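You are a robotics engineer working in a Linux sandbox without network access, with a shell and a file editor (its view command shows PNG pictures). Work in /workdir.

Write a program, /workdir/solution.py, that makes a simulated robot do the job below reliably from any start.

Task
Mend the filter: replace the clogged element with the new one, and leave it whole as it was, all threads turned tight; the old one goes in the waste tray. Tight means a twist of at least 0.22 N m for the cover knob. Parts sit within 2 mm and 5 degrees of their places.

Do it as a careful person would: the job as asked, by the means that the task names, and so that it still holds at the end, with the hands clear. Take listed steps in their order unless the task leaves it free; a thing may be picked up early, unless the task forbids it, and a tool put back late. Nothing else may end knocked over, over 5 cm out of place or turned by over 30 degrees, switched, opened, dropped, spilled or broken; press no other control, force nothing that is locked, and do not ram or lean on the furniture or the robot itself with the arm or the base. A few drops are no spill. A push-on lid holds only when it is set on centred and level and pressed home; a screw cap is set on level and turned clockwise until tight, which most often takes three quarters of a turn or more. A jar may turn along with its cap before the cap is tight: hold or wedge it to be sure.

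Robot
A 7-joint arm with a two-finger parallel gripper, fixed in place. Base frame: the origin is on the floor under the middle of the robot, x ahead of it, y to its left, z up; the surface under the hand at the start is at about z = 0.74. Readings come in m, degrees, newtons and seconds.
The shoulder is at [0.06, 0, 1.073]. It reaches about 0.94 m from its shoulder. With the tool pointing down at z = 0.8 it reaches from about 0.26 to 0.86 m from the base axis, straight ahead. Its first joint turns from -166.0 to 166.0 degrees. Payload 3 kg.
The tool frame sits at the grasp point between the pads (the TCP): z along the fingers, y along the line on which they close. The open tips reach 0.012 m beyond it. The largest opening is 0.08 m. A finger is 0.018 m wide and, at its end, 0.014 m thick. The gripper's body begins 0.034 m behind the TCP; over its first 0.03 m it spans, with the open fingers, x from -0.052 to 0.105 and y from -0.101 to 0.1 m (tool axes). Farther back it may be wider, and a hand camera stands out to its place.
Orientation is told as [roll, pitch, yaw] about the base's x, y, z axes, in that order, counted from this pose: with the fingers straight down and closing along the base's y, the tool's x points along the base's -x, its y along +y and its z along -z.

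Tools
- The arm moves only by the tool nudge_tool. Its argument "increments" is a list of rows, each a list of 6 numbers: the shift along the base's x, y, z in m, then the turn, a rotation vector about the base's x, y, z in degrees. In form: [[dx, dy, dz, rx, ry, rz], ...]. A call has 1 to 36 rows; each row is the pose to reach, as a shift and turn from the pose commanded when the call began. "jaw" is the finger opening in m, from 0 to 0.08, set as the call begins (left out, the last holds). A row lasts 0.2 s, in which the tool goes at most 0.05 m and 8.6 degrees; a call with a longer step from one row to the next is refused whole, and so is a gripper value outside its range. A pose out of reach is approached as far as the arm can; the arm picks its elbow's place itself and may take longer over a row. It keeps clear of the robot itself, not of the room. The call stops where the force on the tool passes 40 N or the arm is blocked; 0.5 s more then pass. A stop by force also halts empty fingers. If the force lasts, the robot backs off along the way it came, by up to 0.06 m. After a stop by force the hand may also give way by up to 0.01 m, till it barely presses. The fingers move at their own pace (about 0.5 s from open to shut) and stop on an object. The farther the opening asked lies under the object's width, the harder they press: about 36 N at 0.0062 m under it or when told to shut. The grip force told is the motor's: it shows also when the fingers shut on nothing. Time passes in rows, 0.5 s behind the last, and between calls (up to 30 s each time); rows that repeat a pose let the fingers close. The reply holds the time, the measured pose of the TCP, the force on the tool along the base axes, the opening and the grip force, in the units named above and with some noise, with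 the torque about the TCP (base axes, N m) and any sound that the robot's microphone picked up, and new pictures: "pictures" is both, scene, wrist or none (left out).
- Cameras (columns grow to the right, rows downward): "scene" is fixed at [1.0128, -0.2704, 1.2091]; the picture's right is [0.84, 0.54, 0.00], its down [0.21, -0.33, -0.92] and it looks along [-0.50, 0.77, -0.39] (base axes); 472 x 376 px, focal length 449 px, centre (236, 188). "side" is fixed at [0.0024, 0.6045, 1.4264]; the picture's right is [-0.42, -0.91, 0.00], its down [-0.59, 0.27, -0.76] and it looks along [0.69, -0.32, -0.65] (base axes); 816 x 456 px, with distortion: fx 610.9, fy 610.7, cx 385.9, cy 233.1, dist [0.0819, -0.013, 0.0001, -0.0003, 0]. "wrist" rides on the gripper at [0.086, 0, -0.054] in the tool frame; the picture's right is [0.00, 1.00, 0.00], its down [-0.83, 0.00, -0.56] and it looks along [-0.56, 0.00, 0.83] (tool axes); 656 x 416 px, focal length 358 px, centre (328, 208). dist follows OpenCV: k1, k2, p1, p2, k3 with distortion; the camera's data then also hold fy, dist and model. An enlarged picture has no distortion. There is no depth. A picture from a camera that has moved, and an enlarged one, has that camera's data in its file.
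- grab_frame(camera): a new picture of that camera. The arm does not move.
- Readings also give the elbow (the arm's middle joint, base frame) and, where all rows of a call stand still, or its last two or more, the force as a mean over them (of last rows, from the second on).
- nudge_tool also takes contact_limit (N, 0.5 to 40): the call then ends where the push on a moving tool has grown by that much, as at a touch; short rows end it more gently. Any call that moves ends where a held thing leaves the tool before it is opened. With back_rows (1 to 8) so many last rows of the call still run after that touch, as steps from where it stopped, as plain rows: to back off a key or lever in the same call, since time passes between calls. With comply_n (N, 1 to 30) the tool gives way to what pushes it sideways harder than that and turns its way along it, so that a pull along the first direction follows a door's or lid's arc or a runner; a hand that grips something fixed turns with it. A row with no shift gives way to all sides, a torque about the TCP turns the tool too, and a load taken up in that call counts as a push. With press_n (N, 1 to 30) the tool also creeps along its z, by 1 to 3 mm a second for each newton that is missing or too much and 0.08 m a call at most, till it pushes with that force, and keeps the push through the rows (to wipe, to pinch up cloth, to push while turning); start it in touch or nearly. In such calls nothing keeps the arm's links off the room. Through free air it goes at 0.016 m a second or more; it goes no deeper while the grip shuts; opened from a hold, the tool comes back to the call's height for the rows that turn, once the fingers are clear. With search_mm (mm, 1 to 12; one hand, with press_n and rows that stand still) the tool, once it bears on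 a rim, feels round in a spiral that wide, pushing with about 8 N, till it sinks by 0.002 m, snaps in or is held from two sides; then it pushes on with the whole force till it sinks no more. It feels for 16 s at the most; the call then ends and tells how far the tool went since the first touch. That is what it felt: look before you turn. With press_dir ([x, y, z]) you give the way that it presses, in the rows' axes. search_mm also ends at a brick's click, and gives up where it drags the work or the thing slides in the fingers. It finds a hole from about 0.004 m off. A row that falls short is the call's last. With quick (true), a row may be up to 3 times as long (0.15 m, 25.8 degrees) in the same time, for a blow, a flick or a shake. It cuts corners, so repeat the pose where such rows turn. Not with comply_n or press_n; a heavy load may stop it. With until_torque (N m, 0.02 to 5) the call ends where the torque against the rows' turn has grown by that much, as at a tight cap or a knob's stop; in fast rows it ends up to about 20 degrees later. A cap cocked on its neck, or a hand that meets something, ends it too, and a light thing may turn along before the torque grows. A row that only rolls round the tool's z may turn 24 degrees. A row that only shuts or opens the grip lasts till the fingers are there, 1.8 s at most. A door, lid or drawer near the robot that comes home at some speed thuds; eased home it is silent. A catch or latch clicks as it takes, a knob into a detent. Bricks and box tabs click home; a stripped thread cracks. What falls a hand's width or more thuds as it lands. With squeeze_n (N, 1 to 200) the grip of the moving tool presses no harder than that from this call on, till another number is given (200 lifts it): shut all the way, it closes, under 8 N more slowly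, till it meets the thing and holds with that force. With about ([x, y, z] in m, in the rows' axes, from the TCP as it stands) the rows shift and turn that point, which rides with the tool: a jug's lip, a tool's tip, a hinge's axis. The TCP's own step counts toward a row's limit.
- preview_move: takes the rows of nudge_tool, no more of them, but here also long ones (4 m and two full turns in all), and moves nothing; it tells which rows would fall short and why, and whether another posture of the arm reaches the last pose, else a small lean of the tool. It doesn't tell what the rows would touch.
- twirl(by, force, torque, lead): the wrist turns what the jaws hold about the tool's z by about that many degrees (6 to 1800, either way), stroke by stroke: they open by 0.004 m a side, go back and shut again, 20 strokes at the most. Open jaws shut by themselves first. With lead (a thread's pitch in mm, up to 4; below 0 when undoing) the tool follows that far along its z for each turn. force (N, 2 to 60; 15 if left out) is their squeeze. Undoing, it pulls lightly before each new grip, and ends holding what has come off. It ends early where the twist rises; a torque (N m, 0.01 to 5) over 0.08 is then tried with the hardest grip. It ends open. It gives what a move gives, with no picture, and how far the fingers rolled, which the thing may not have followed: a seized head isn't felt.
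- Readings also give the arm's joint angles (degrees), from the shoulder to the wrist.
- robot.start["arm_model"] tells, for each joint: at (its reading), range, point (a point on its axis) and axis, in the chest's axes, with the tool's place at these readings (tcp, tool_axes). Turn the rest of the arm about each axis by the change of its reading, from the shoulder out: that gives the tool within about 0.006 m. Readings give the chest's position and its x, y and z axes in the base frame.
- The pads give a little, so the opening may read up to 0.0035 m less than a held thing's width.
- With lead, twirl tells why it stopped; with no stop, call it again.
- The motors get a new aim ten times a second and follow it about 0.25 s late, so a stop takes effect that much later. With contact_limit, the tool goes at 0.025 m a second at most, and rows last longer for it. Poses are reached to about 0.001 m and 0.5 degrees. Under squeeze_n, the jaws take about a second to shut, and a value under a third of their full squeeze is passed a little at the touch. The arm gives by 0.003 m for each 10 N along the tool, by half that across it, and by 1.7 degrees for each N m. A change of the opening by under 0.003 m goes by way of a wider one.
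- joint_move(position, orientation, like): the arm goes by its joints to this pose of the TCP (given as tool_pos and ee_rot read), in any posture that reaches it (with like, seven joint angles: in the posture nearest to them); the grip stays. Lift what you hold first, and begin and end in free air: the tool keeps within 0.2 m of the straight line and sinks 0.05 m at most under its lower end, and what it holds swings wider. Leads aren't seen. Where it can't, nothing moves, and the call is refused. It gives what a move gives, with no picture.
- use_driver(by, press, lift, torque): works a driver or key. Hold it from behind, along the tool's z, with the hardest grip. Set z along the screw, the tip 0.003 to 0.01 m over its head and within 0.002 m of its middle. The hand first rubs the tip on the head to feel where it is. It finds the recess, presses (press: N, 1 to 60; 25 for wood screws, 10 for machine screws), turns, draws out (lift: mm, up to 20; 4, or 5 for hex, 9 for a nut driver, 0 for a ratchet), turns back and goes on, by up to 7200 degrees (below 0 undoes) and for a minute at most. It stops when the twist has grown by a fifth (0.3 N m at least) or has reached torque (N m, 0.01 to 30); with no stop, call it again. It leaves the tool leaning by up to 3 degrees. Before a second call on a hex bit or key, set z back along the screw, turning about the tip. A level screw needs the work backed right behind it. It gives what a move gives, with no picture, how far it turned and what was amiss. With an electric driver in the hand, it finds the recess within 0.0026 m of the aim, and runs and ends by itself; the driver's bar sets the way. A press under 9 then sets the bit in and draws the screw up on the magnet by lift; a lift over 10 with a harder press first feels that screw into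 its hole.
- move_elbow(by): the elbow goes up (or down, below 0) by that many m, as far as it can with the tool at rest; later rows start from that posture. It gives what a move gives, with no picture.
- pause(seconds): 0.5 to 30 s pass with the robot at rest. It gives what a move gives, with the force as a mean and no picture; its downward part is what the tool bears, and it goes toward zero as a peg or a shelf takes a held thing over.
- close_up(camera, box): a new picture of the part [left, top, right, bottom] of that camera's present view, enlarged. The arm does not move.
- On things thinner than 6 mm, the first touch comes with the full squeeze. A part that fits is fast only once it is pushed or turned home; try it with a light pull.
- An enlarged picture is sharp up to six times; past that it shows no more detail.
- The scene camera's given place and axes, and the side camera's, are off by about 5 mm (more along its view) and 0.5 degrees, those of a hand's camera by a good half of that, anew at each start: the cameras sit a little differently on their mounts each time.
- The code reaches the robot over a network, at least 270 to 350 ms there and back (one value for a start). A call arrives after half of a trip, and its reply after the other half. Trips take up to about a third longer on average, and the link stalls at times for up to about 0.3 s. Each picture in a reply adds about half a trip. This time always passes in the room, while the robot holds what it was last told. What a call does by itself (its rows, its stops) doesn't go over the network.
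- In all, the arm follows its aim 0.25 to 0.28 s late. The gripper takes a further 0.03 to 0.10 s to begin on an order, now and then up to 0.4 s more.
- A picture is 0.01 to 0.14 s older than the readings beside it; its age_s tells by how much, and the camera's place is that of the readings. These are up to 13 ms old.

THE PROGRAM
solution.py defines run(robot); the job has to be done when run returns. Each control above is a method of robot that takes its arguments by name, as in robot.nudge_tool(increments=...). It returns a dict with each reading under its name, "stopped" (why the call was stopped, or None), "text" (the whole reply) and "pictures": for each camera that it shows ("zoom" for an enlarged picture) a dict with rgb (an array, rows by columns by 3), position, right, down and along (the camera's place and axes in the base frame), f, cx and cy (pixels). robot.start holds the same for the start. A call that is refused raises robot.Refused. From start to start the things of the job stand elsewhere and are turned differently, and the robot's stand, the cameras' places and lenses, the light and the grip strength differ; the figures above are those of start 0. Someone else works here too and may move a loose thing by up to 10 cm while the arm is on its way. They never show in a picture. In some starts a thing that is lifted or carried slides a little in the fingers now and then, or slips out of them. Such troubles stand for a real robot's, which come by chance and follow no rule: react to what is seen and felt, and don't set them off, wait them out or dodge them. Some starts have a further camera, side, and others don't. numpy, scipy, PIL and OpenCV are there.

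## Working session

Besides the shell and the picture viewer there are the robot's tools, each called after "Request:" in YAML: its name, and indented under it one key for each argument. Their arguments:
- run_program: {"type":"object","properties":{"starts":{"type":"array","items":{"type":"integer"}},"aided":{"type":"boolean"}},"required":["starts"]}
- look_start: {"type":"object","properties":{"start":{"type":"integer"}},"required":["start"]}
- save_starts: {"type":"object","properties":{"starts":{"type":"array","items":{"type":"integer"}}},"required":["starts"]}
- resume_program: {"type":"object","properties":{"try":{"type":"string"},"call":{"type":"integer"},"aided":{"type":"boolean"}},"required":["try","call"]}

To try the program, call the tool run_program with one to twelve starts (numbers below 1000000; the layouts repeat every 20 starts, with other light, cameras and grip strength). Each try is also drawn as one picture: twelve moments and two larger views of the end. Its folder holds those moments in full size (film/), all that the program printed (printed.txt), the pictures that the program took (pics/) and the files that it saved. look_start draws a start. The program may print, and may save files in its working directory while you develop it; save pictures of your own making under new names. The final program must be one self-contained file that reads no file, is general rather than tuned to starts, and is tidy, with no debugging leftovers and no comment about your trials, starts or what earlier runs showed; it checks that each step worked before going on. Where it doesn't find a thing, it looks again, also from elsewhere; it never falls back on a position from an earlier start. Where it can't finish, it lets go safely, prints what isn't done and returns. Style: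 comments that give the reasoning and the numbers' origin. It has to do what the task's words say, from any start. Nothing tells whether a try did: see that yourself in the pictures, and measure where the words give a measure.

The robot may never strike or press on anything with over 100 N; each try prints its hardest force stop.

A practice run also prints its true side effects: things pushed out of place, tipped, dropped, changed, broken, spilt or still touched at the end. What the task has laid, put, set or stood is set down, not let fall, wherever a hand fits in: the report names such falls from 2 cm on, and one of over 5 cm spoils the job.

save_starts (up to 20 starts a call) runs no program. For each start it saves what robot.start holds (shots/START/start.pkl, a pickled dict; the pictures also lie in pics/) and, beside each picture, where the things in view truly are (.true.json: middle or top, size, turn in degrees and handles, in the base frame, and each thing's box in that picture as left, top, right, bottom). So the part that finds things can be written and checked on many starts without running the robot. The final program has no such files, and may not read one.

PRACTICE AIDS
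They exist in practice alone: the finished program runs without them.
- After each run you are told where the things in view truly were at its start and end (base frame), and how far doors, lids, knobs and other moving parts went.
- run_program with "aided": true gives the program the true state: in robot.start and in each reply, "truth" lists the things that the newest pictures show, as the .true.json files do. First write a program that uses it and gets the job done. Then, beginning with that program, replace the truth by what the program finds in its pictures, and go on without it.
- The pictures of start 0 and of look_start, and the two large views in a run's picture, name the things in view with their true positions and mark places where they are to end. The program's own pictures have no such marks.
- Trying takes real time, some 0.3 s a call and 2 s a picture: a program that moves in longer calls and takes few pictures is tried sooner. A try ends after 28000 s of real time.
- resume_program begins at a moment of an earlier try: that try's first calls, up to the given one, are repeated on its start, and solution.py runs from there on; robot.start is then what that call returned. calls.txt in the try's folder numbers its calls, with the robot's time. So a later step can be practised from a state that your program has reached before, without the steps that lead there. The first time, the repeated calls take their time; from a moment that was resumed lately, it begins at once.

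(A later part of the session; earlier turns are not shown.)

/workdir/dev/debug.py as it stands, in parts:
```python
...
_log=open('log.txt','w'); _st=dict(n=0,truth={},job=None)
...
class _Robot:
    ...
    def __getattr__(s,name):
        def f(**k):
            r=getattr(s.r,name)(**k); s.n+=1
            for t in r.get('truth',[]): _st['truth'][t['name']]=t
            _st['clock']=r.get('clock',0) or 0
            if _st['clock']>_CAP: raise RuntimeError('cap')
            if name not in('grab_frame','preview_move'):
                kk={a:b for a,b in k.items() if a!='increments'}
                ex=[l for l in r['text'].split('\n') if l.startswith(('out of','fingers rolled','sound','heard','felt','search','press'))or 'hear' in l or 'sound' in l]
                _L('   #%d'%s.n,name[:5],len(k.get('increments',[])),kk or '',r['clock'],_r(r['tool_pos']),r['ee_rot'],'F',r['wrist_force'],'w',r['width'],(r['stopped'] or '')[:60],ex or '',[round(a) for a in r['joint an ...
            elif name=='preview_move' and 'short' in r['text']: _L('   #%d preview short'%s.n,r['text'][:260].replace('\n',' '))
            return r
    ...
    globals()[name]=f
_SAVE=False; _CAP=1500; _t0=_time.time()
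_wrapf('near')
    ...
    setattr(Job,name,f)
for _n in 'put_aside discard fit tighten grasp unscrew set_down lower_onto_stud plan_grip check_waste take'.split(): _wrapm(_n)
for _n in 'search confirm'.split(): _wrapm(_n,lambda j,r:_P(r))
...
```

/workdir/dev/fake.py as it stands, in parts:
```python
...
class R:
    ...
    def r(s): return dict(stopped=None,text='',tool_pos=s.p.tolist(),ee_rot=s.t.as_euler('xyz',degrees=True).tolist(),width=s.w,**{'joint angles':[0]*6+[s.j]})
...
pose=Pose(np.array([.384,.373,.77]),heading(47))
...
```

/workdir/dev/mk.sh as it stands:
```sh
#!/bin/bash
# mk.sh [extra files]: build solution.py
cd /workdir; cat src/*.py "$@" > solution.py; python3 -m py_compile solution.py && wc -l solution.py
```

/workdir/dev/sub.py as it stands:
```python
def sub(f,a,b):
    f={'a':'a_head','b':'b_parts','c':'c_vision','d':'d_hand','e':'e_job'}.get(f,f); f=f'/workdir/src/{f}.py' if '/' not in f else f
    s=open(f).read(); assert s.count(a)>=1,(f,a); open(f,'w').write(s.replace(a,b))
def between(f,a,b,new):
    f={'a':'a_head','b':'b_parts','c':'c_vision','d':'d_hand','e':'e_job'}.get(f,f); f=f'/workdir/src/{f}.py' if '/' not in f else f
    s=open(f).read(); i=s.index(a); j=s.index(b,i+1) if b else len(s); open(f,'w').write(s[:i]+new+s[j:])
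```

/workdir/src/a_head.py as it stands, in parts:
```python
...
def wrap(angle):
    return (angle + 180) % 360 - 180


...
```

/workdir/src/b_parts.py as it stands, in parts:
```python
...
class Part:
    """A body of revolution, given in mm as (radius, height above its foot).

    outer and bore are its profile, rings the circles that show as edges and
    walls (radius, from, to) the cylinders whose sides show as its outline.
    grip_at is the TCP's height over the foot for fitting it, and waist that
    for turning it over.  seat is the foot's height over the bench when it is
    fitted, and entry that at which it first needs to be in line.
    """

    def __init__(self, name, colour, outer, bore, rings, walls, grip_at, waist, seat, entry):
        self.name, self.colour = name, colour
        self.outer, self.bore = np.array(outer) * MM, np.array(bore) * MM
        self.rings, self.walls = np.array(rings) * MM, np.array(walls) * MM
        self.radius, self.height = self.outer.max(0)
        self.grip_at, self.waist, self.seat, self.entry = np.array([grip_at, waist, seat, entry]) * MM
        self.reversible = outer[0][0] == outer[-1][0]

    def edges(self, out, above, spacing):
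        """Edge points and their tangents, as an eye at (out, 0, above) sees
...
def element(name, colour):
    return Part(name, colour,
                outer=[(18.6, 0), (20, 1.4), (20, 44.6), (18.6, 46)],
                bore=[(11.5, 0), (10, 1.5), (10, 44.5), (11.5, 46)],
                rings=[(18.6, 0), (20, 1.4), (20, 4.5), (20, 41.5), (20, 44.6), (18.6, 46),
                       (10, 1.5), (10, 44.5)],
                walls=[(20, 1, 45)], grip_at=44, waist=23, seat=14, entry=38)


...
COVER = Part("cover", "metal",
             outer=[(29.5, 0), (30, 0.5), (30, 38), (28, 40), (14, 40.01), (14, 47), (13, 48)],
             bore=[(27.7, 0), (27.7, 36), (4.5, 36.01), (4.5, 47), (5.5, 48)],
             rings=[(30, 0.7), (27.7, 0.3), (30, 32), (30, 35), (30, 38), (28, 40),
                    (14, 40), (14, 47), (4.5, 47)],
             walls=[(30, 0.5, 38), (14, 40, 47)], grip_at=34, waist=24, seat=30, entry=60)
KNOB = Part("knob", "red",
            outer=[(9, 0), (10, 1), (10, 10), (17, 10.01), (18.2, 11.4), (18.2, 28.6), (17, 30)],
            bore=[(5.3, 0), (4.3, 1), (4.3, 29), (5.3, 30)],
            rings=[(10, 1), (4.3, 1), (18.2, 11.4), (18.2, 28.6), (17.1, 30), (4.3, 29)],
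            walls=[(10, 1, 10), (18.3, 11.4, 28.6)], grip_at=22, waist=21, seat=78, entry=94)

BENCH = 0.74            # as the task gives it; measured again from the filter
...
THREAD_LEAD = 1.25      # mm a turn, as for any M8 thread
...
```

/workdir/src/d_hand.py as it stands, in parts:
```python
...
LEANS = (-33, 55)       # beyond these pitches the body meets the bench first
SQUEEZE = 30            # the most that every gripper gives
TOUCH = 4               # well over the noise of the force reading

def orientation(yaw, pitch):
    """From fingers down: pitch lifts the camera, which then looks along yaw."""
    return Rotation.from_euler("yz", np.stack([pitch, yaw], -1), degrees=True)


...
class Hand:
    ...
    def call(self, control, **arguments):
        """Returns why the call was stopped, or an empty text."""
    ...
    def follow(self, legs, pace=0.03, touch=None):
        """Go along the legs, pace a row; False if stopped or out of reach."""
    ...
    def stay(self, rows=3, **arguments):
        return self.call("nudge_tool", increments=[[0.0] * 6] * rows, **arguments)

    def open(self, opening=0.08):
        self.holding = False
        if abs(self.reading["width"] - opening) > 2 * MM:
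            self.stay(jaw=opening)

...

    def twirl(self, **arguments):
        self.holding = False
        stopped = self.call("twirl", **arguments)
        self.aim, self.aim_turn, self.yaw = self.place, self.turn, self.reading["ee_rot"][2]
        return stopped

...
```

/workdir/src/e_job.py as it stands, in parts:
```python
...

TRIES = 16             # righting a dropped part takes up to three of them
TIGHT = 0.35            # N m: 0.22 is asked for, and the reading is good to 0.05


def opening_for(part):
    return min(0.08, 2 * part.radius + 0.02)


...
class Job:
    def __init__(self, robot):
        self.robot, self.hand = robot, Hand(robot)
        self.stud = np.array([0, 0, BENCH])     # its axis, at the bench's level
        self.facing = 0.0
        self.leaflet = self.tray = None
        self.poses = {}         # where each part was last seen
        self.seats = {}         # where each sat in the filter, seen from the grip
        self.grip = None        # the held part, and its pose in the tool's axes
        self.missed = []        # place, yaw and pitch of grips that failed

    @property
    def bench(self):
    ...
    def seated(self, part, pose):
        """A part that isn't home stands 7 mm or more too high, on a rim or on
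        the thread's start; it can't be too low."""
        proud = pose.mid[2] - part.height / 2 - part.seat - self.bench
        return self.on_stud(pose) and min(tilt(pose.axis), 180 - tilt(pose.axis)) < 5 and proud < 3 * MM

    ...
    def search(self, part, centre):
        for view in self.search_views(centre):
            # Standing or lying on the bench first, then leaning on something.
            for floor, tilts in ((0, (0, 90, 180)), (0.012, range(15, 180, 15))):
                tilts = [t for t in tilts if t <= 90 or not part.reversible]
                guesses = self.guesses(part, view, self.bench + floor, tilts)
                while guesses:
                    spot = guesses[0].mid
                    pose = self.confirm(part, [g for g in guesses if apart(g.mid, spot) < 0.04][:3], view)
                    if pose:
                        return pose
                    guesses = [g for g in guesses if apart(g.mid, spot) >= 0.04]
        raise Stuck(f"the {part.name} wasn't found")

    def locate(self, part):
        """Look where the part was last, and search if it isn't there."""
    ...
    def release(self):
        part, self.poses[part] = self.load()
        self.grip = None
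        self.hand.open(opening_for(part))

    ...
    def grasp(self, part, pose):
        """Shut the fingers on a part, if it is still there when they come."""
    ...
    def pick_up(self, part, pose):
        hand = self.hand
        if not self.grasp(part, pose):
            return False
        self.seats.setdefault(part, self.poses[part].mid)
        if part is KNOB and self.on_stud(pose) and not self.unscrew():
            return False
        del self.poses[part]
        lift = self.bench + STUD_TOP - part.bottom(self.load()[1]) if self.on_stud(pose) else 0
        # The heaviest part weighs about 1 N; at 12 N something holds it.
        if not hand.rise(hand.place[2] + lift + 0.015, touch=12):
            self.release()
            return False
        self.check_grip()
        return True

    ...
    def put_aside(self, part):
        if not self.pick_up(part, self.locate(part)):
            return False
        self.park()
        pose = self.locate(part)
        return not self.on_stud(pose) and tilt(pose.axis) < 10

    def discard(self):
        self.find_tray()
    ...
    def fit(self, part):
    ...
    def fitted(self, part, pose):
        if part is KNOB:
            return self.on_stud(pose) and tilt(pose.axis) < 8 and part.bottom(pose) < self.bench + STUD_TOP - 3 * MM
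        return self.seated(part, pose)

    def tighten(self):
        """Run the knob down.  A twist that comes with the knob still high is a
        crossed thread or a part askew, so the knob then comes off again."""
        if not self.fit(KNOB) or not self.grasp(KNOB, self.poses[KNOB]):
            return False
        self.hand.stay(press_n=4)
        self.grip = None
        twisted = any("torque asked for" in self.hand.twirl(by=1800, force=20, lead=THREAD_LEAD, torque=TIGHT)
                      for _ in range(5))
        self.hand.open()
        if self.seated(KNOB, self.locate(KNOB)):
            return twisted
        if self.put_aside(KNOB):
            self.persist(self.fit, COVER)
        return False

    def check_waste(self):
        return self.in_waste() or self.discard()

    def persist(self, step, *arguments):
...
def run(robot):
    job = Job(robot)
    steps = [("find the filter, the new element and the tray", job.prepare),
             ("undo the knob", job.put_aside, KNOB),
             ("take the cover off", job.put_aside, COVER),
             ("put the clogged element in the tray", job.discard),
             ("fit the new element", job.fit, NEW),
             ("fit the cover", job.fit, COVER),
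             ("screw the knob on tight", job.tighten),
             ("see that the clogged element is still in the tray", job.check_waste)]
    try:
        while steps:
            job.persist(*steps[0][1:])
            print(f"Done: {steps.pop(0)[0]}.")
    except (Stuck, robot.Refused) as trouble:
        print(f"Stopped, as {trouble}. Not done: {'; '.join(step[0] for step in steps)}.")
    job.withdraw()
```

```bash
cd /workdir; cat src/c_vision.py; ls runs | tail -5; cat runs/027*/log.txt 2>/dev/null | cut -c1-900 | head -40
```

```text
# ------------------------------------------------------------------- seeing

# A part in plain view rates about 0.8, the same part taken the wrong way round
# up to 0.65, and clutter about 0.4.
SURE, FAIR, GOOD = 0.7, 0.58, 0.5


class View:
    """One picture.  mount is the camera's error of place and turn, in its own
    axes; hidden are clouds of points (the fingers) that block the view, and
    the well round the stud hides what is in it."""

    def __init__(self, picture, mount=np.zeros(6), hidden=(), stud=np.zeros(3)):
        self.picture, self.rgb = picture, picture["rgb"].astype(np.float32)
        self.f = picture["f"]
        self.centre = np.array([picture["cx"], picture["cy"]]) - 0.5
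        self.hidden, self.stud = hidden, stud
        self.remount(mount)

    def remount(self, mount):
        given = unit(np.array([self.picture[k] for k in ("right", "down", "along")], float))
        self.eye = self.picture["position"] + mount[:3] @ given
        self.axes = Rotation.from_rotvec(-mount[3:]).as_matrix() @ given
        return self

    def own(self, points):
        return (points - self.eye) @ self.axes.T

    def project(self, points):
        q = self.own(points)
        return q[..., :2] / np.maximum(q[..., 2:], 0.01) * self.f + self.centre

    def on_plane(self, pixels, z):
        """Where the pixels' lines of sight meet the level z."""
        xy = (np.asarray(pixels, float) - self.centre) / self.f
        rays = xy @ self.axes[:2] + self.axes[2]
        return self.eye + rays * (z - self.eye[2]) / np.minimum(rays[..., 2:], -1e-3)

    def pixel_size(self, point):
        return max(self.own(point)[2], 0.01) / self.f

    def sample(self, image, pixels, order=0):
        return map_coordinates(image, [pixels[..., 1], pixels[..., 0]], order=order)

    def cover_up(self, mask, points, value):
        hull = cv2.convexHull(np.round(self.project(points)).astype(np.int32))
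        cv2.fillConvexPoly(mask, hull, value)

    @cached_property
    def clear(self):
        """1 where the picture shows the room and not the fingers."""
        mask = np.ones(self.rgb.shape[:2], np.float32)
        for points in self.hidden:
            self.cover_up(mask, points, 0)
        return cv2.erode(mask, np.ones((5, 5)), borderValue=0)

    @cached_property
    def colours(self):
        """Masks by colour.  Most of any picture is grey bench or wall, so the
        median takes out the colour cast and the brightness."""
        smooth = cv2.GaussianBlur(self.rgb, (0, 0), 0.8) + 2
        plain = smooth[np.ptp(smooth, axis=2) < 0.3 * smooth.max(2)]
        r, g, b = np.moveaxis(smooth / np.median(plain, axis=0), 2, 0)
        top, low = np.maximum(np.maximum(r, g), b), np.minimum(np.minimum(r, g), b)
        warm = g > 1.6 * b
        masks = {"red": (r > 1.9 * g) & ~warm & (r > 0.3),
                 "orange": (r > 1.55 * g) & warm & (r > 0.6),
                 "yellow": (r > 0.95 * g) & (r < 1.45 * g) & (g > 1.9 * b) & (g > 0.15),
                 "green": (g > 1.25 * r) & (g > 1.05 * b) & (g > 0.2),
                 "paper": (low > 1.25) & (top < 1.35 * low),
                 "metal": (top < 1.45 * low) & (low > 0.35)}
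        masks["dark"] = (top < 0.6) & ~masks["green"] & ~masks["yellow"] & ~masks["red"]
        masks["pleated"] = masks["dark"] | masks["yellow"]
        return {name: mask.astype(np.float32) * self.clear for name, mask in masks.items()}

    @cached_property
    def gradients(self):
        """Structure tensor of the log picture, so that shade does not weaken
        an edge: its sum, and the two parts that turn with twice the angle."""
        image = cv2.GaussianBlur(np.log(self.rgb + 20), (0, 0), 0.8)
        gx, gy = cv2.Sobel(image, -1, 1, 0) / 8, cv2.Sobel(image, -1, 0, 1) / 8
        xx, yy, xy = (gx * gx).mean(2), (gy * gy).mean(2), (gx * gy).mean(2)
        return xx + yy, xx - yy, 2 * xy

    @cached_property
    def faint(self):
        """The weakest slope that counts as an edge: well over the grain."""
        return max(0.010, 2.5 * float(np.sqrt(np.median(self.gradients[0]))))

    @cached_property
    def edge_map(self):
        """0..1 per pixel on thinned edges, and their normals' doubled angle."""
        total, c, s = self.gradients
        slope, doubled = np.sqrt(total), np.arctan2(s, c)
        v, u = np.indices(total.shape, dtype=np.float32)
        du, dv = np.cos(doubled / 2), np.sin(doubled / 2)
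        ridge = self.clear > 0
        for side in (1, -1):
            ridge &= slope >= cv2.remap(slope, u + side * du, v + side * dv, cv2.INTER_LINEAR)
        return ridge * np.clip(slope / self.faint - 0.5, 0, 1), doubled

    def near_edges(self, slack):
        """For 12 directions: is such an edge within slack pixels?"""
        strength, doubled = self.edge_map
        disc = cv2.getStructuringElement(cv2.MORPH_ELLIPSE, (2 * slack + 1,) * 2)
        along = [strength * (np.cos(doubled - k * np.pi / 6) > 0.8) for k in range(12)]
        return np.stack([cv2.GaussianBlur(cv2.dilate(a.astype(np.float32), disc), (0, 0), slack / 2)
                         for a in along])

    def edge_offsets(self, pixels, normals, reach):
        """From each pixel along its normal to the likeliest edge of that
        direction: the offset in pixels, and a weight (0 with no edge)."""
        steps = np.arange(-reach - 1, reach + 1.01, 0.5)
        line = pixels[:, None] + normals[:, None] * steps[:, None]
        total, c, s = (self.sample(g, line, 1) for g in self.gradients)
        nx, ny = normals[:, :1], normals[:, 1:]
        across = (total + c * (nx * nx - ny * ny) + 2 * s * nx * ny) / 2
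        slope = np.sqrt(np.maximum(across, 0))
        before, here, after = slope[:, :-2], slope[:, 1:-1], slope[:, 2:]
        peak = (here >= before) & (here > after) & (across > 0.8 * total)[:, 1:-1]
        offset = steps[1:-1] + 0.25 * (before - after) / np.minimum(before - 2 * here + after, -1e-9)
        weight = peak * np.clip(here / self.faint - 0.5, 0, 1) * (abs(offset) <= reach)
        weight = weight * self.sample(self.clear, line[:, 1:-1])
        best = (weight * here ** 0.25 * np.exp(-(offset / reach) ** 2)).argmax(1)
        rows = np.arange(len(best))
        return np.where(weight[rows, best] > 0, offset[rows, best], 0), weight[rows, best]


def facing_eye(mid, axis, eye):
    """The part's axes with x towards the eye, and the eye's x and z in them."""
    above = np.sum((eye - mid) * axis, -1)
    level = eye - mid - above[..., None] * axis + 1e-7
    x = unit(level)
    return np.stack([x, np.cross(axis, x), axis + 0 * x], -2), np.linalg.norm(level, axis=-1), above


def outline(part, pose, view):
    """Edge points in the part's own axes, their pixels and their normals."""
    axes, out, above = facing_eye(*pose, view.eye)
    local, tangents = part.edges(out, above, 1.5 * MM)
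    x, y, z = (pose.mid + local @ axes - view.stud).T
    shown = (np.hypot(x, y) > 0.025) | (z > WELL_RIM)
    local, tangents = local[shown], tangents[shown]
    points = pose.mid + local @ axes
    pixels = view.project(points)
    way = unit(view.project(points + MM * tangents @ axes) - pixels)
    return local, pixels, np.c_[-way[:, 1], way[:, 0]]


def quality(part, pose, view):
    """0..1: how well a pose explains a picture.  Half of its outline has to
    be in view, to lie on edges, and to enclose the part's colour."""
    _, pixels, normals = outline(part, pose, view)
    shown = view.sample(view.clear, pixels) > 0
    if shown.sum() < 20:
        return 0.0
    reach = max(1.3, 0.5 * MM / view.pixel_size(pose.mid))
    edges = view.edge_offsets(pixels[shown], normals[shown], reach)[1].mean()
    score = min(1, shown.mean() / 0.5) * edges
    if np.linalg.norm(pose.mid - view.eye) < 0.13:
        return score    # at the fingers edges are enough, and colours are mirrored
    inside = np.zeros_like(view.clear)
    cv2.fillConvexPoly(inside, cv2.convexHull(pixels.astype(np.int32)), 1)
    inside = inside * view.clear > 0
    # Both elements have black ends; only the new one shows yellow pleats.
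    yellow = view.colours["yellow"][inside].mean()
    if part is NEW and yellow < 0.04 or part is OLD and yellow > 0.08:
        return 0.0
    return score * min(1, view.colours[part.colour][inside].mean() / 0.65)


def refine(part, pose, views, slack, may_tilt=True):
    """Slide the model onto the pictures' edges, from up to slack away."""
    def moved(x):       # x counts in 5 mm and 0.1 rad, the changes to expect
        turn = 0.1 * may_tilt * x[3:]
        return Pose(pose.mid + 5 * MM * x[:3], unit(pose.axis + np.cross(turn, pose.axis)))

    def misfit(x, matches):
        trial, errors = moved(x), [x]
        for view, local, targets, normals, weight in matches:
            pixels = view.project(trial.mid + local @ facing_eye(*trial, view.eye)[0])
            errors.append(np.sum((pixels - targets) * normals, 1) * weight)
        return np.concatenate(errors)

    x = np.zeros(6)
    for narrowing in (1, 0.7, 0.5, 0.35, 0.25, 0.2):
        matches = []
        for view in views:
            reach = max(1.5, slack * narrowing / view.pixel_size(pose.mid))
            local, pixels, normals = outline(part, moved(x), view)
            offset, weight = view.edge_offsets(pixels, normals, reach)
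            matches.append((view, local, pixels + normals * offset[:, None], normals, weight * 3 / reach))
        x = least_squares(misfit, x, args=(matches,), loss="cauchy", max_nfev=6).x
    return moved(x)


def rank(part, mids, axes, view, slack, keep):
    """The best few of many poses, none of them close to a better one."""
    size = view.pixel_size(mids.mean(0))
    near = view.near_edges(max(1, round(slack / size)))
    frames, out, above = facing_eye(mids, axes, view.eye)
    # Poses seen under the same angle (in steps of 10 degrees) share an outline.
    angle = np.round(np.degrees(np.arctan2(above, out)) / 10)
    scores = np.zeros(len(mids))
    for a in np.unique(angle):
        group = np.flatnonzero(angle == a)
        local, tangents = part.edges(np.median(out[group]), np.median(above[group]), 5 * MM)
        for some in np.array_split(group, len(group) // 2000 + 1):
            points = mids[some, None] + local @ frames[some]
            pixels = view.project(points)
            way = view.project(points + MM * tangents @ frames[some]) - pixels
            k = np.round(np.arctan2(way[..., 0], -way[..., 1]) * 12 / np.pi).astype(int) % 12
            u, v = (np.clip(np.round(pixels[..., i]).astype(int), 0, near.shape[2 - i] - 1) for i in (0, 1))
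            shown = view.clear[v, u]
            scores[some] = (near[k, v, u] * shown).sum(1) / np.maximum(shown.sum(1), 0.5 * len(local))
    best = []
    while len(best) < keep and scores.max() > 0:
        i = scores.argmax()
        best.append(Pose(mids[i], axes[i]))
        scores[(np.linalg.norm(mids - mids[i], axis=1) < 3 * slack) & (axes @ axes[i] > 0.9)] = 0
    return best


def near(part, pose, view, spread, may_tilt=True, least=GOOD):
    """The part's pose within spread of where it is expected, or None."""
    sight, right = unit(pose.mid - view.eye), view.axes[0]
    steps = np.linspace(-spread, spread, 15)
    mids = pose.mid + grid(steps, steps, steps[3::4]) @ [right, np.cross(sight, right), sight]
    leans = np.radians([-12, 0, 12] if may_tilt else [0])
    axes = Rotation.from_rotvec(np.outer(leans, right)).apply(pose.axis)
    starts = rank(part, np.tile(mids, (len(axes), 1)), axes.repeat(len(mids), 0), view, spread / 10, 4)
    fits = [refine(part, start, [view], spread / 6, may_tilt) for start in [pose] + starts]
    scores = [quality(part, fit, view) for fit in fits]
    return fits[np.argmax(scores)] if max(scores) > least else None


def directions(tilts):
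    """Axes at these tilts from straight up, 15 degrees apart all round."""
    return np.vstack([circle(math.sin(t), math.cos(t), max(1, round(24 * math.sin(t))))
                      for t in np.radians(tilts)])


def scattered(part, view, floor, tilts):
    """Every pose resting on a level that the colours and edges leave open."""
    size = view.pixel_size(view.on_plane(view.centre, floor))
    k = max(3, int(part.radius / size))
    likely = cv2.blur(view.colours[part.colour], (k, k)) > 0.5
    # A round outline of radius k, in a window 3 k wide, covers 0.7 / k of it.
    likely &= cv2.blur(view.edge_map[0].astype(np.float32), (3 * k, 3 * k)) > 0.6 / k
    if part is NEW:
        likely &= cv2.blur(view.colours["yellow"], (2 * k, 2 * k)) > 0.03
    step = max(2, round(4 * MM / size))
    pixels = np.argwhere(likely[::step, ::step])[:, ::-1] * step
    axes = directions(tilts)
    mids = np.vstack([view.on_plane(pixels, floor + part.extent(axis)) for axis in axes])
    return mids, axes.repeat(len(pixels), 0)


def filter_spots(view):
    """Places where a red knob stands over a green plate, the likeliest first.
    The leaflet shows such a thing too, but with paper all round it."""
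    def share(colour, radius, z):
        pixels = view.project(spots[:, None] + circle(radius, z, 16))
        return view.sample(view.colours[colour], pixels).mean(1)

    head = KNOB.seat + KNOB.waist
    spots = view.on_plane(np.argwhere(view.colours["red"])[::3, ::-1], BENCH + head) - UP * head
    scores = (share("red", 0.014, head) * share("green", 0.042, 0.008)
              * (1 - 0.7 * share("paper", 0.1, 0)) * (np.hypot(*spots.T[:2]) < 0.95))
    found = []
    while len(found) < 2 and scores.max(initial=0) > 0.12:
        near_best = np.linalg.norm(spots - spots[scores.argmax()], axis=1) < 0.06
        found.append(spots[near_best & (scores > 0.9 * scores.max())].mean(0))
        scores[near_best] = 0
    return found


def calibrate(sightings, stud):
    """The hand camera's mount and the stud's foot, such that knob and cover
    stand on that stud.  A sighting holds a part's middle in the view's axes."""
    def misfit(x):
        errors = [x[:3] / (3 * MM), x[3:6] / math.radians(0.3)]     # as the task gives them
        for part, seen, view in sightings:
            q = view.remount(x[:6]).own(part.standing(x[6:], x[8] + part.seat).mid)
            # A fit is good to 0.4 pixels across the view and to 1 % along it.
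            errors += [(q[:2] / q[2] - seen[:2] / seen[2]) * view.f / 0.4, [(q[2] / seen[2] - 1) / 0.01]]
        return np.concatenate(errors)

    x = least_squares(misfit, np.r_[np.zeros(6), stud], x_scale=MM, loss="soft_l1").x
    return x[:6], x[6:]


def rectangle(points):
    """Middle, yaw of the long side and half sizes of the box round points."""
    middle, sides, yaw = cv2.minAreaRect(points[:, :2].astype(np.float32))
    return np.array(middle), yaw + 90 * (sides[0] < sides[1]), np.sort(sides)[::-1] / 2


def plate_facing(view, stud):
    """The heading across the plate's pipes that leads away from the robot."""
    points = view.on_plane(np.argwhere(view.colours["green"])[:, ::-1], stud[2] + 0.008)
    yaw = rectangle(points[np.linalg.norm(points - stud, axis=1) < 0.09])[1] + 90
    return wrap(yaw if heading(yaw) @ stud > 0 else yaw + 180)


def tray_outline(view, bench):
    """The rectangle round the largest orange patch, or None."""
    mask = cv2.morphologyEx(view.colours["orange"].astype(np.uint8), cv2.MORPH_CLOSE, np.ones((7, 7)))
    patches = cv2.findContours(mask, cv2.RETR_EXTERNAL, cv2.CHAIN_APPROX_SIMPLE)[0]
    if not patches:
        return None
    box = rectangle(view.on_plane(max(patches, key=cv2.contourArea)[:, 0], bench + 0.7 * TRAY_RIM))
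    return box if box[2][0] > 0.025 else None      # the brass nuts are smaller


def leaflet_foot(view, stud, facing):
    """The ends of the edge on which the leaflet stands, right one first, or
    None.  The view looks along facing, so that edge is the paper's topmost."""
    # A sharp step in brightness tells the paper from a well lit patch of bench.
    grey = view.rgb.mean(2)
    steps = (grey[4:] > 1.3 * grey[:-4]) & (view.colours["paper"][4:] * view.colours["metal"][:-4] > 0)
    points = view.on_plane(np.argwhere(steps)[:, ::-1] + [0, 2], stud[2])
    points = points[np.linalg.norm(points - stud, axis=1) < 0.5]
    lines = []
    for yaw in facing + np.arange(-40, 41, 1.0):
        ahead = (points - stud) @ heading(yaw)
        counts = [(abs(ahead - d) < 3 * MM).sum() for d in np.arange(0.06, 0.4, 3 * MM)]
        lines.append((max(counts), yaw, 0.06 + 3 * MM * np.argmax(counts)))
    _, yaw, distance = max(lines)
    ahead, left, _ = level_axes(yaw) @ (points - stud).T
    left = left[abs(ahead - distance) < 4 * MM]
    if len(left) < 200:      # some 3 pixels a column, so about 7 cm of edge
        return None
    return [stud + [distance, end, 0] @ level_axes(yaw) for end in np.percentile(left, [1, 99])]


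027_start41
027_start6
027_start7
027_start8
027_start9
twirl the twist at the wrist rose to the torque asked for 22
36.0 [(8, '', 33), (8, '', 37), (8, '', 37), (12, '', 39), (12, '', 40), (12, '', 40), (16, '', 42), (16, '', 42), (16, '', 44)]
[(2, 0.04), (1, -0.17), (2, -0.09), (3, 0.03), (1, -0.11), (2, -0.03), (4, 0.08), (40, 0.28)] 0.19 44
twirl the twist at the wrist rose to the torque asked for 22
31.9 [(8, '', 30), (8, '', 35), (8, '', 35), (12, '', 36), (12, '', 37), (12, '', 38), (16, '', 40), (16, '', 40), (16, '', 41)]
[(2, 0.02), (2, -0.12), (1, -0.07), (1, -0.1), (1, -0.27), (23, 0.18), (40, 0.23), (5, 0.09), (37, 0.19), (40, 0.2), (9, 0.12), (28, 0.18), (4, 0.07), (4, 0.08), (7, 0.12), (1, -0.06), (3, 0.01), (1, -0.06), (1, -0.16), (1, -0.15), (2, -0.13), (8, 0.12), (40, 0.32)] 0.22 44
twirl the twist at the wrist rose to the torque asked for 21
28.0 [(8, '', 31), (8, '', 32), (8, '', 33), (12, '', 34), (12, '', 35), (12, '', 36), (16, '', 38), (16, '', 38), (16, '', 39)]
[(4, 0.06), (1, -0.07), (1, -0.07), (2, -0.14), (4, 0.09), (40, 0.26)] 0.18 40
twirl the twist at the wrist rose to the torque asked for 21
28.7 [(8, '', 30), (8, '', 32), (8, '', 33), (12, 'STOP', 33), (12, '', 34), (12, '', 35), (16, '', 36), (16, '', 37), (16, '', 39)]
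[(2, -0.05), (1, -0.05), (2, -0.1), (1, -0.15), (12, 0.15), (40, 0.24), (16, 0.17), (16, 0.16), (12, 0.15), (5, 0.07), (8, 0.13), (5, 0.09), (6, 0.11), (4, 0.08), (2, -0.01), (2, 0.03), (3, 0.03), (3, 0.01), (2, 0.0), (2, -0.02), (14, 0.15), (40, 0.23), (40, 0.2), (17, 0.17), (8, 0.13), (3, 0.04), (7, 0.13), (5, 0.1), (1, -0.06), (6, 0.12), (3, 0.05), (3, -0.03), (2, 0.01), (2, -0.09), (1, -0.09), (3, 0.02), (40, 0.22), (40, 0.23), (40, 0.21), (13, 0.16), (16, 0.17), (12, 0.15), (8, 0.13), (3, 0.04), (4, 0.08)] 0.17 44
twirl the twist at the wrist rose to the torque asked for 21
29.8 [(8, '', 30), (8, '', 33), (8, '', 34), (12, '', 36), (12, '', 37), (12, '', 38), (16, '', 40), (16, 'STOP', 40), (16, '', 40)]
[(2, 0.01), (2, -0.01), (1, -0.11), (2, 0.01), (19, 0.17), (40, 0.24), (40, 0.31)] 0.12 40
twirl the twist at the wrist rose to the torque asked for 20
29.7 [(8, '', 29), (8, '', 34), (8, '', 35), (12, '', 36), (12, '', 37), (12, '', 37), (16, '', 38), (16, '', 39), (16, '', 40)]
[(2, -0.01), (1, -0.07), (1, -0.16), (1, -0.16), (6, 0.1), (40, 0.21), (40, 0.23), (16, 0.16), (5, 0.09), (4, 0.08), (3, -0.01), (13, 0.15), (3, 0.02), (4, 0.04), (5, 0.06), (1, -0.07), (3, -0.02), (2, 0.01), (2, -0.11), (1, -0.06), (6, 0.1), (40, 0.27)] 0.12 42
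twirl the twist at the wrist rose to the torque asked for 23
38.6 [(8, '', 39), (8, '', 39), (8, '', 39), (12, '', 41), (12, '', 42), (12, 'STOP', 42), (16, 'STOP', 42), (16, '', 44), (16, 'STOP', 44)]
[(3, -0.02), (3, 0.03), (2, -0.11), (2, 0.04), (2, -0.07), (1, -0.06), (4, 0.03), (40, 0.26)] 0.16 44
twirl the twist at the wrist rose to the torque asked for 22
30.3 [(8, '', 31), (8, '', 34), (8, '', 34), (12, '', 35), (12, '', 36), (12, '', 37), (16, '', 39), (16, '', 39), (16, '', 40)]
[(2, 0.01), (1, -0.09), (2, -0.11), (2, -0.05), (15, 0.16), (40, 0.25)] 0.11 40
twirl the twist at the wrist rose to the torque asked for 22
33.4 [(8, '', 32), (8, '', 36), (8, '', 36), (12, '', 37), (12, '', 38), (12, '', 38), (16, '', 40), (16, 'STOP', 40), (16, '', 41)]
[(4, 0.03), (2, -0.0), (1, -0.08), (1, -0.08), (1, -0.16), (8, 0.12), (40, 0.27)] 0.13 42
twirl the twist at the wrist rose to the torque asked for 22
29.6 [(8, '', 34), (8, '', 34), (8, 'STOP', 35), (12, '', 35), (12, '', 37), (12, '', 38), (16, '', 40), (16, '', 40), (16, '', 40)]
[(3, 0.06), (1, -0.05), (2, -0.03), (2, -0.12), (2, -0.1), (8, 0.12), (40, 0.22), (4, 0.09), (35, 0.19), (16, 0.16), (7, 0.09), (4, 0.04), (3, 0.07), (4, 0.08), (3, 0.05), (5, 0.04), (1, -0.11), (1, -0.1), (2, -0.06), (2, -0.04), (5, 0.08), (3, 0.07), (25, 0.18), (40, 0.23), (14, 0.16), (6, 0.12), (4, 0.09), (7, 0.13), (9, 0.13), (1, -0.11), (3, 0.03), (2, -0.06), (2, 0.04), (1, -0.06), (1, -0.28), (1, -0.26), (10, 0.15), (40, 0.26)] 0.13 44
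```

```bash
cd /workdir; cat > /tmp/ed.py <<'EOF'
import sys; sys.path.insert(0,'dev')
from sub import *
# resting tilts
sub('b','''    fitted, and entry that at which it first needs to be in line.
    """

    def __init__(self, name, colour, outer, bore, rings, walls, grip_at, waist, seat, entry):
        self.name, self.colour = name, colour''','''    fitted, and entry that at which it first needs to be in line.  rests are
    the tilts at which it stays on a level.
    """

    def __init__(self, name, colour, outer, bore, rings, walls, grip_at, waist, seat, entry, rests):
        self.name, self.colour, self.rests = name, colour, rests''')
sub('b','''walls=[(20, 1, 45)], grip_at=44, waist=23, seat=14, entry=38)''','''walls=[(20, 1, 45)],
                grip_at=44, waist=23, seat=14, entry=38, rests=(0, 90))''')
sub('b','''walls=[(30, 0.5, 38), (14, 40, 47)], grip_at=34, waist=24, seat=30, entry=60)''','''walls=[(30, 0.5, 38), (14, 40, 47)],
             grip_at=34, waist=24, seat=30, entry=60, rests=(0, 90, 180))''')
sub('b','''walls=[(10, 1, 10), (18.3, 11.4, 28.6)], grip_at=22, waist=21, seat=78, entry=94)''','''walls=[(10, 1, 10), (18.3, 11.4, 28.6)],
            grip_at=22, waist=21, seat=78, entry=94, rests=(0, 50, 90, 180))''')
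sub('e','''            # Standing or lying on the bench first, then leaning on something.
            for floor, tilts in ((0, (0, 90, 180)), (0.012, range(15, 180, 15))):
                tilts = [t for t in tilts if t <= 90 or not part.reversible]
''','''            # At rest on the bench first, then leaning on something.
            for floor, tilts in ((0, part.rests), (0.012, range(15, part.rests[-1], 15))):
''')
# fallen parts
sub('e','''        self.missed = []        # place, yaw and pitch of grips that failed
''','''        self.missed = []        # place, yaw and pitch of grips that failed
        self.fallen = None      # a part that was dropped and not yet picked up
''')
sub('e','''        del self.poses[part]
        lift''','''        del self.poses[part]
        self.fallen = None
        lift''')
sub('e','''        pose = self.locate(part)
        if self.fitted(part, pose):
            return True''','''        pose = self.locate(part)
        # A part that fell into its place may be jammed there, so it is set in anew.
        if self.fitted(part, pose) and part is not self.fallen:
            return True''')
sub('e','''                self.release()
                self.poses[part] = self.search(part, pose.mid)''','''                self.release()
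                self.fallen, self.poses[part] = part, self.search(part, pose.mid)''')
# tightening
sub('e','''TRIES = 16             # righting a dropped part takes up to three of them
TIGHT = 0.35            # N m: 0.22 is asked for, and the reading is good to 0.05
''','''TRIES = 16              # righting a dropped part takes up to three of them
TIGHT = 0.22            # N m, as the task asks
# Against the seated knob the wrist shakes, and one torque reading scatters by
# up to this much.  A stop by torque thus comes early, and only finds the seat.
SCATTER = 0.19
''')
between('e','    def tighten(self):','    def check_waste','''    def run_down(self):
        """Spin the knob down to its seat.  A twist that comes with the knob still
        high is a crossed thread or a part askew, so the knob then comes off again."""
        if not self.fit(KNOB) or not self.grasp(KNOB, self.poses[KNOB]):
            return False
        self.hand.stay(press_n=TOUCH)
        self.grip = None
        twisted = any("torque asked for" in self.hand.twirl(by=1800, force=20, lead=THREAD_LEAD, torque=0.35)
                      for _ in range(5))
        self.hand.open()
        if self.seated(KNOB, self.locate(KNOB)):
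            return twisted
        if self.put_aside(KNOB):
            self.persist(self.fit, COVER)
        return False

    def held_twist(self):
        """The mean torque that the knob bears without turning.  It is highest
        just before the pads ride over a rib, so the hand feels along for that."""
        for _ in range(45):
            self.hand.roll(-2)
            readings = [self.hand.torque()]
            # 40 readings give the mean to 0.03 N m; go on once it is clearly too low.
            while len(readings) < 40 and np.mean(readings) > TIGHT - 1.5 * SCATTER / math.sqrt(len(readings)):
                readings.append(self.hand.torque())
            if len(readings) == 40 and np.mean(readings) >= TIGHT:
                return np.mean(readings)
        return None

    def tighten(self):
        """Hand-tight: quarter turns till the pads only slip over the ribs.  They
        slip at about 0.01 N m for each N of grip, which spares the thread."""
        hand = self.hand
        if not self.grasp(KNOB, self.poses[KNOB]):
            return False
        self.grip, place = None, hand.place
        for _ in range(6):
            hand.regrip(place, self.facing + 45, opening_for(KNOB))
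            hand.roll(-96)
        hand.regrip(place, self.facing + 45, opening_for(KNOB))
        twist = self.held_twist()
        hand.open()
        if twist:
            print(f"The knob holds {twist:.2f} N m.")
        return self.seated(KNOB, self.locate(KNOB)) and twist is not None

''')
sub('e','''             ("screw the knob on tight", job.tighten),''','''             ("screw the knob on", job.run_down),
             ("turn the knob tight", job.tighten),''')
sub('d','''SQUEEZE = 30            # the most that every gripper gives
''','''SQUEEZE = 30            # firm, and about what a weak gripper gives
HARD_SQUEEZE = 36       # the full squeeze, as the task gives it
''')
sub('d','''    def twirl(self, **arguments):''','''    def regrip(self, place, yaw, opening):
        """Open, roll back round a fixed thing, and shut hard on it."""
        self.open(opening)
        for _ in range(2):      # the second time takes out what the roll has shifted
            self.follow([[*place, self.yaw + wrap(yaw - self.yaw), 0]], 0.01)
        self.stay(5, jaw=0, squeeze_n=HARD_SQUEEZE)

    def roll(self, by):
        """Turn the upright hand, at half the pace that a plain roll may have."""
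        turns = np.linspace(0, by, math.ceil(abs(by) / 12) + 1)[1:]
        self.yaw += by
        self.aim_turn = orientation(self.yaw, 0)
        self.call("nudge_tool", increments=[[0, 0, 0, 0, 0, turn] for turn in turns.tolist()])

    def torque(self):
        """What resists a clockwise turn, in N m."""
        self.call("pause", seconds=0.5)
        return self.reading["ft_torque"][2]

    def twirl(self, **arguments):''')
sub('dev/debug.py','_CAP=1500','_CAP=3000')
sub('dev/debug.py',"'put_aside discard fit tighten grasp","'put_aside discard fit run_down held_twist tighten grasp")
sub('dev/debug.py',"if name not in('grab_frame','preview_move'):","if name=='pause': _log.write('%.2f '%r['ft_torque'][2])\n            elif name not in('grab_frame','preview_move'):")
EOF
python3 /tmp/ed.py && dev/mk.sh dev/debug.py; cat dev/fake.py; grep -n "knob" runs/016_start1/*.txt | tail -8 | cut -c1-250; ls runs/016_start1 | head -30
```

```text
1381 solution.py
# smoke test of the planning code with a kinematic fake robot
import sys,pickle,glob,time; sys.path.insert(0,'dev')
exec(''.join(open(f).read() for f in sorted(glob.glob('/workdir/src/*.py'))))
class R:
    Refused=RuntimeError
    def __init__(s):
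        s.start=pickle.load(open('shots/17/start.pkl','rb')); s.p=np.array(s.start['tool_pos']); s.t=Rotation.from_euler('xyz',s.start['ee_rot'],degrees=True); s.w=0.08; s.j=52
    def r(s): return dict(stopped=None,text='',tool_pos=s.p.tolist(),ee_rot=s.t.as_euler('xyz',degrees=True).tolist(),width=s.w,**{'joint angles':[0]*6+[s.j]})
    def nudge_tool(s,increments,jaw=None,**k):
        a=np.array(increments); assert len(a)<=36
        ts=Rotation.from_rotvec(np.vstack([[0,0,0],a[:,3:]]),degrees=True)
        assert np.degrees((ts[1:]*ts[:-1].inv()).magnitude()).max()<8.6
        s.p=s.p+a[-1,:3]; s.t=ts[-1]*s.t; s.j-=a[-1,5]; print('  nudge',len(a),np.round(s.p,3),np.round(s.t.as_euler('xyz',degrees=True)),k); return s.r()
    def preview_move(s,increments): assert len(increments)<=36; print('  preview',len(increments),np.round(increments[-1][3:])); return dict(text='ok')
j=Job(R()); j.stud=np.array([.488,.488,.74]); j.facing=45; j.tray=(np.array([.715,.337,.74]),-69); j.leaflet=[np.array([.832,.519,.74]),np.array([.581,.713,.74])]
j.poses={KNOB:KNOB.standing([.447,.338],.74),NEW:NEW.standing([.488,.488],.754)}
j.check_grip=lambda: j.load()[1]
pose=Pose(np.array([.384,.373,.77]),heading(47))
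for pose in (pose,Pose(np.array([.38,.40,.764]),-UP)):
  for k in range(4):
    t=time.time(); yaw,pitch,o=j.plan_grip(COVER,pose); print('plan',yaw,pitch,o,'%.1fs'%(time.time()-t))
    pl=j.grip_place(COVER,pose,yaw,pitch); j.travel(pl,yaw,pitch); j.hand.move(pl,0.01); j.note_grip(COVER,pose)
    if j.well_held(): print('WELL'); j.grip=None; break
    j.hand.rise(pl[2]+0.015)
    def sd(spot,yaw,pitch):
        j.travel(spot-j.carried(0,orientation(yaw,pitch)).mid,yaw,pitch); j.hand.move(j.hand.aim-UP*(COVER.bottom(j.load()[1])-.74),0.01); j.release(); return True
    j.set_down=sd; t=time.time(); j.park(); pose=j.poses.pop(COVER); print('parked',np.round(pose.mid,3),np.round(pose.axis,2),'%.1fs'%(time.time()-t))
    if tilt(pose.axis)<10: pose=Pose(pose.mid,UP)
runs/016_start1/log.txt:264:  near 61 knob [589.8, -49.6, 841.0] tilt 0.9@-8 q 0.83 moved [0.0, -0.1, -0.8] err [-0.2, 0.4, 1.0] tilt 0
runs/016_start1/log.txt:266:> grasp knob [589.8, -49.6, 841.0] tilt 0.9@-8 #197 wall 598
runs/016_start1/log.txt:267:> plan_grip knob [589.8, -49.6, 841.0] tilt 0.9@-8 #197 wall 598
runs/016_start1/log.txt:273:  near 62 knob [588.2, -49.4, 843.1] tilt 1.1@-174 q 0.78 moved [-1.6, 0.2, 2.1] err [-1.8, 0.6, 3.1] tilt 0
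runs/016_start1/log.txt:276:  near 63 knob [589.9, -49.8, 841.4] tilt 0.3@35 q 0.76 moved [1.7, -0.4, -1.7] err [-0.1, 0.2, 1.4] tilt 0
runs/016_start1/log.txt:285:  near 64 knob [589.9, -49.7, 833.8] tilt 3.6@-176 q 0.84 moved [-0.0, 0.1, -7.6] err [-0.1, 0.3, 0.8] tilt 0
runs/016_start1/printed.txt:2:Done: undo the knob.
runs/016_start1/printed.txt:7:Done: screw the knob on tight.
calls.txt
film
film.png
log.txt
n_004.pkl
n_006.pkl
n_008.pkl
n_012.pkl
n_013.pkl
pics
printed.txt
solution.py
```

```bash
cd /workdir; python3 - <<'EOF'
import sys; sys.path.insert(0,'dev')
from sub import *
sub('e','range(15, part.rests[-1], 15)','range(15, part.rests[-1] + 1, 15)')
EOF
dev/mk.sh; cp solution.py keep/v3.py; dev/mk.sh dev/debug.py
```

```text
1329 solution.py
1381 solution.py
```

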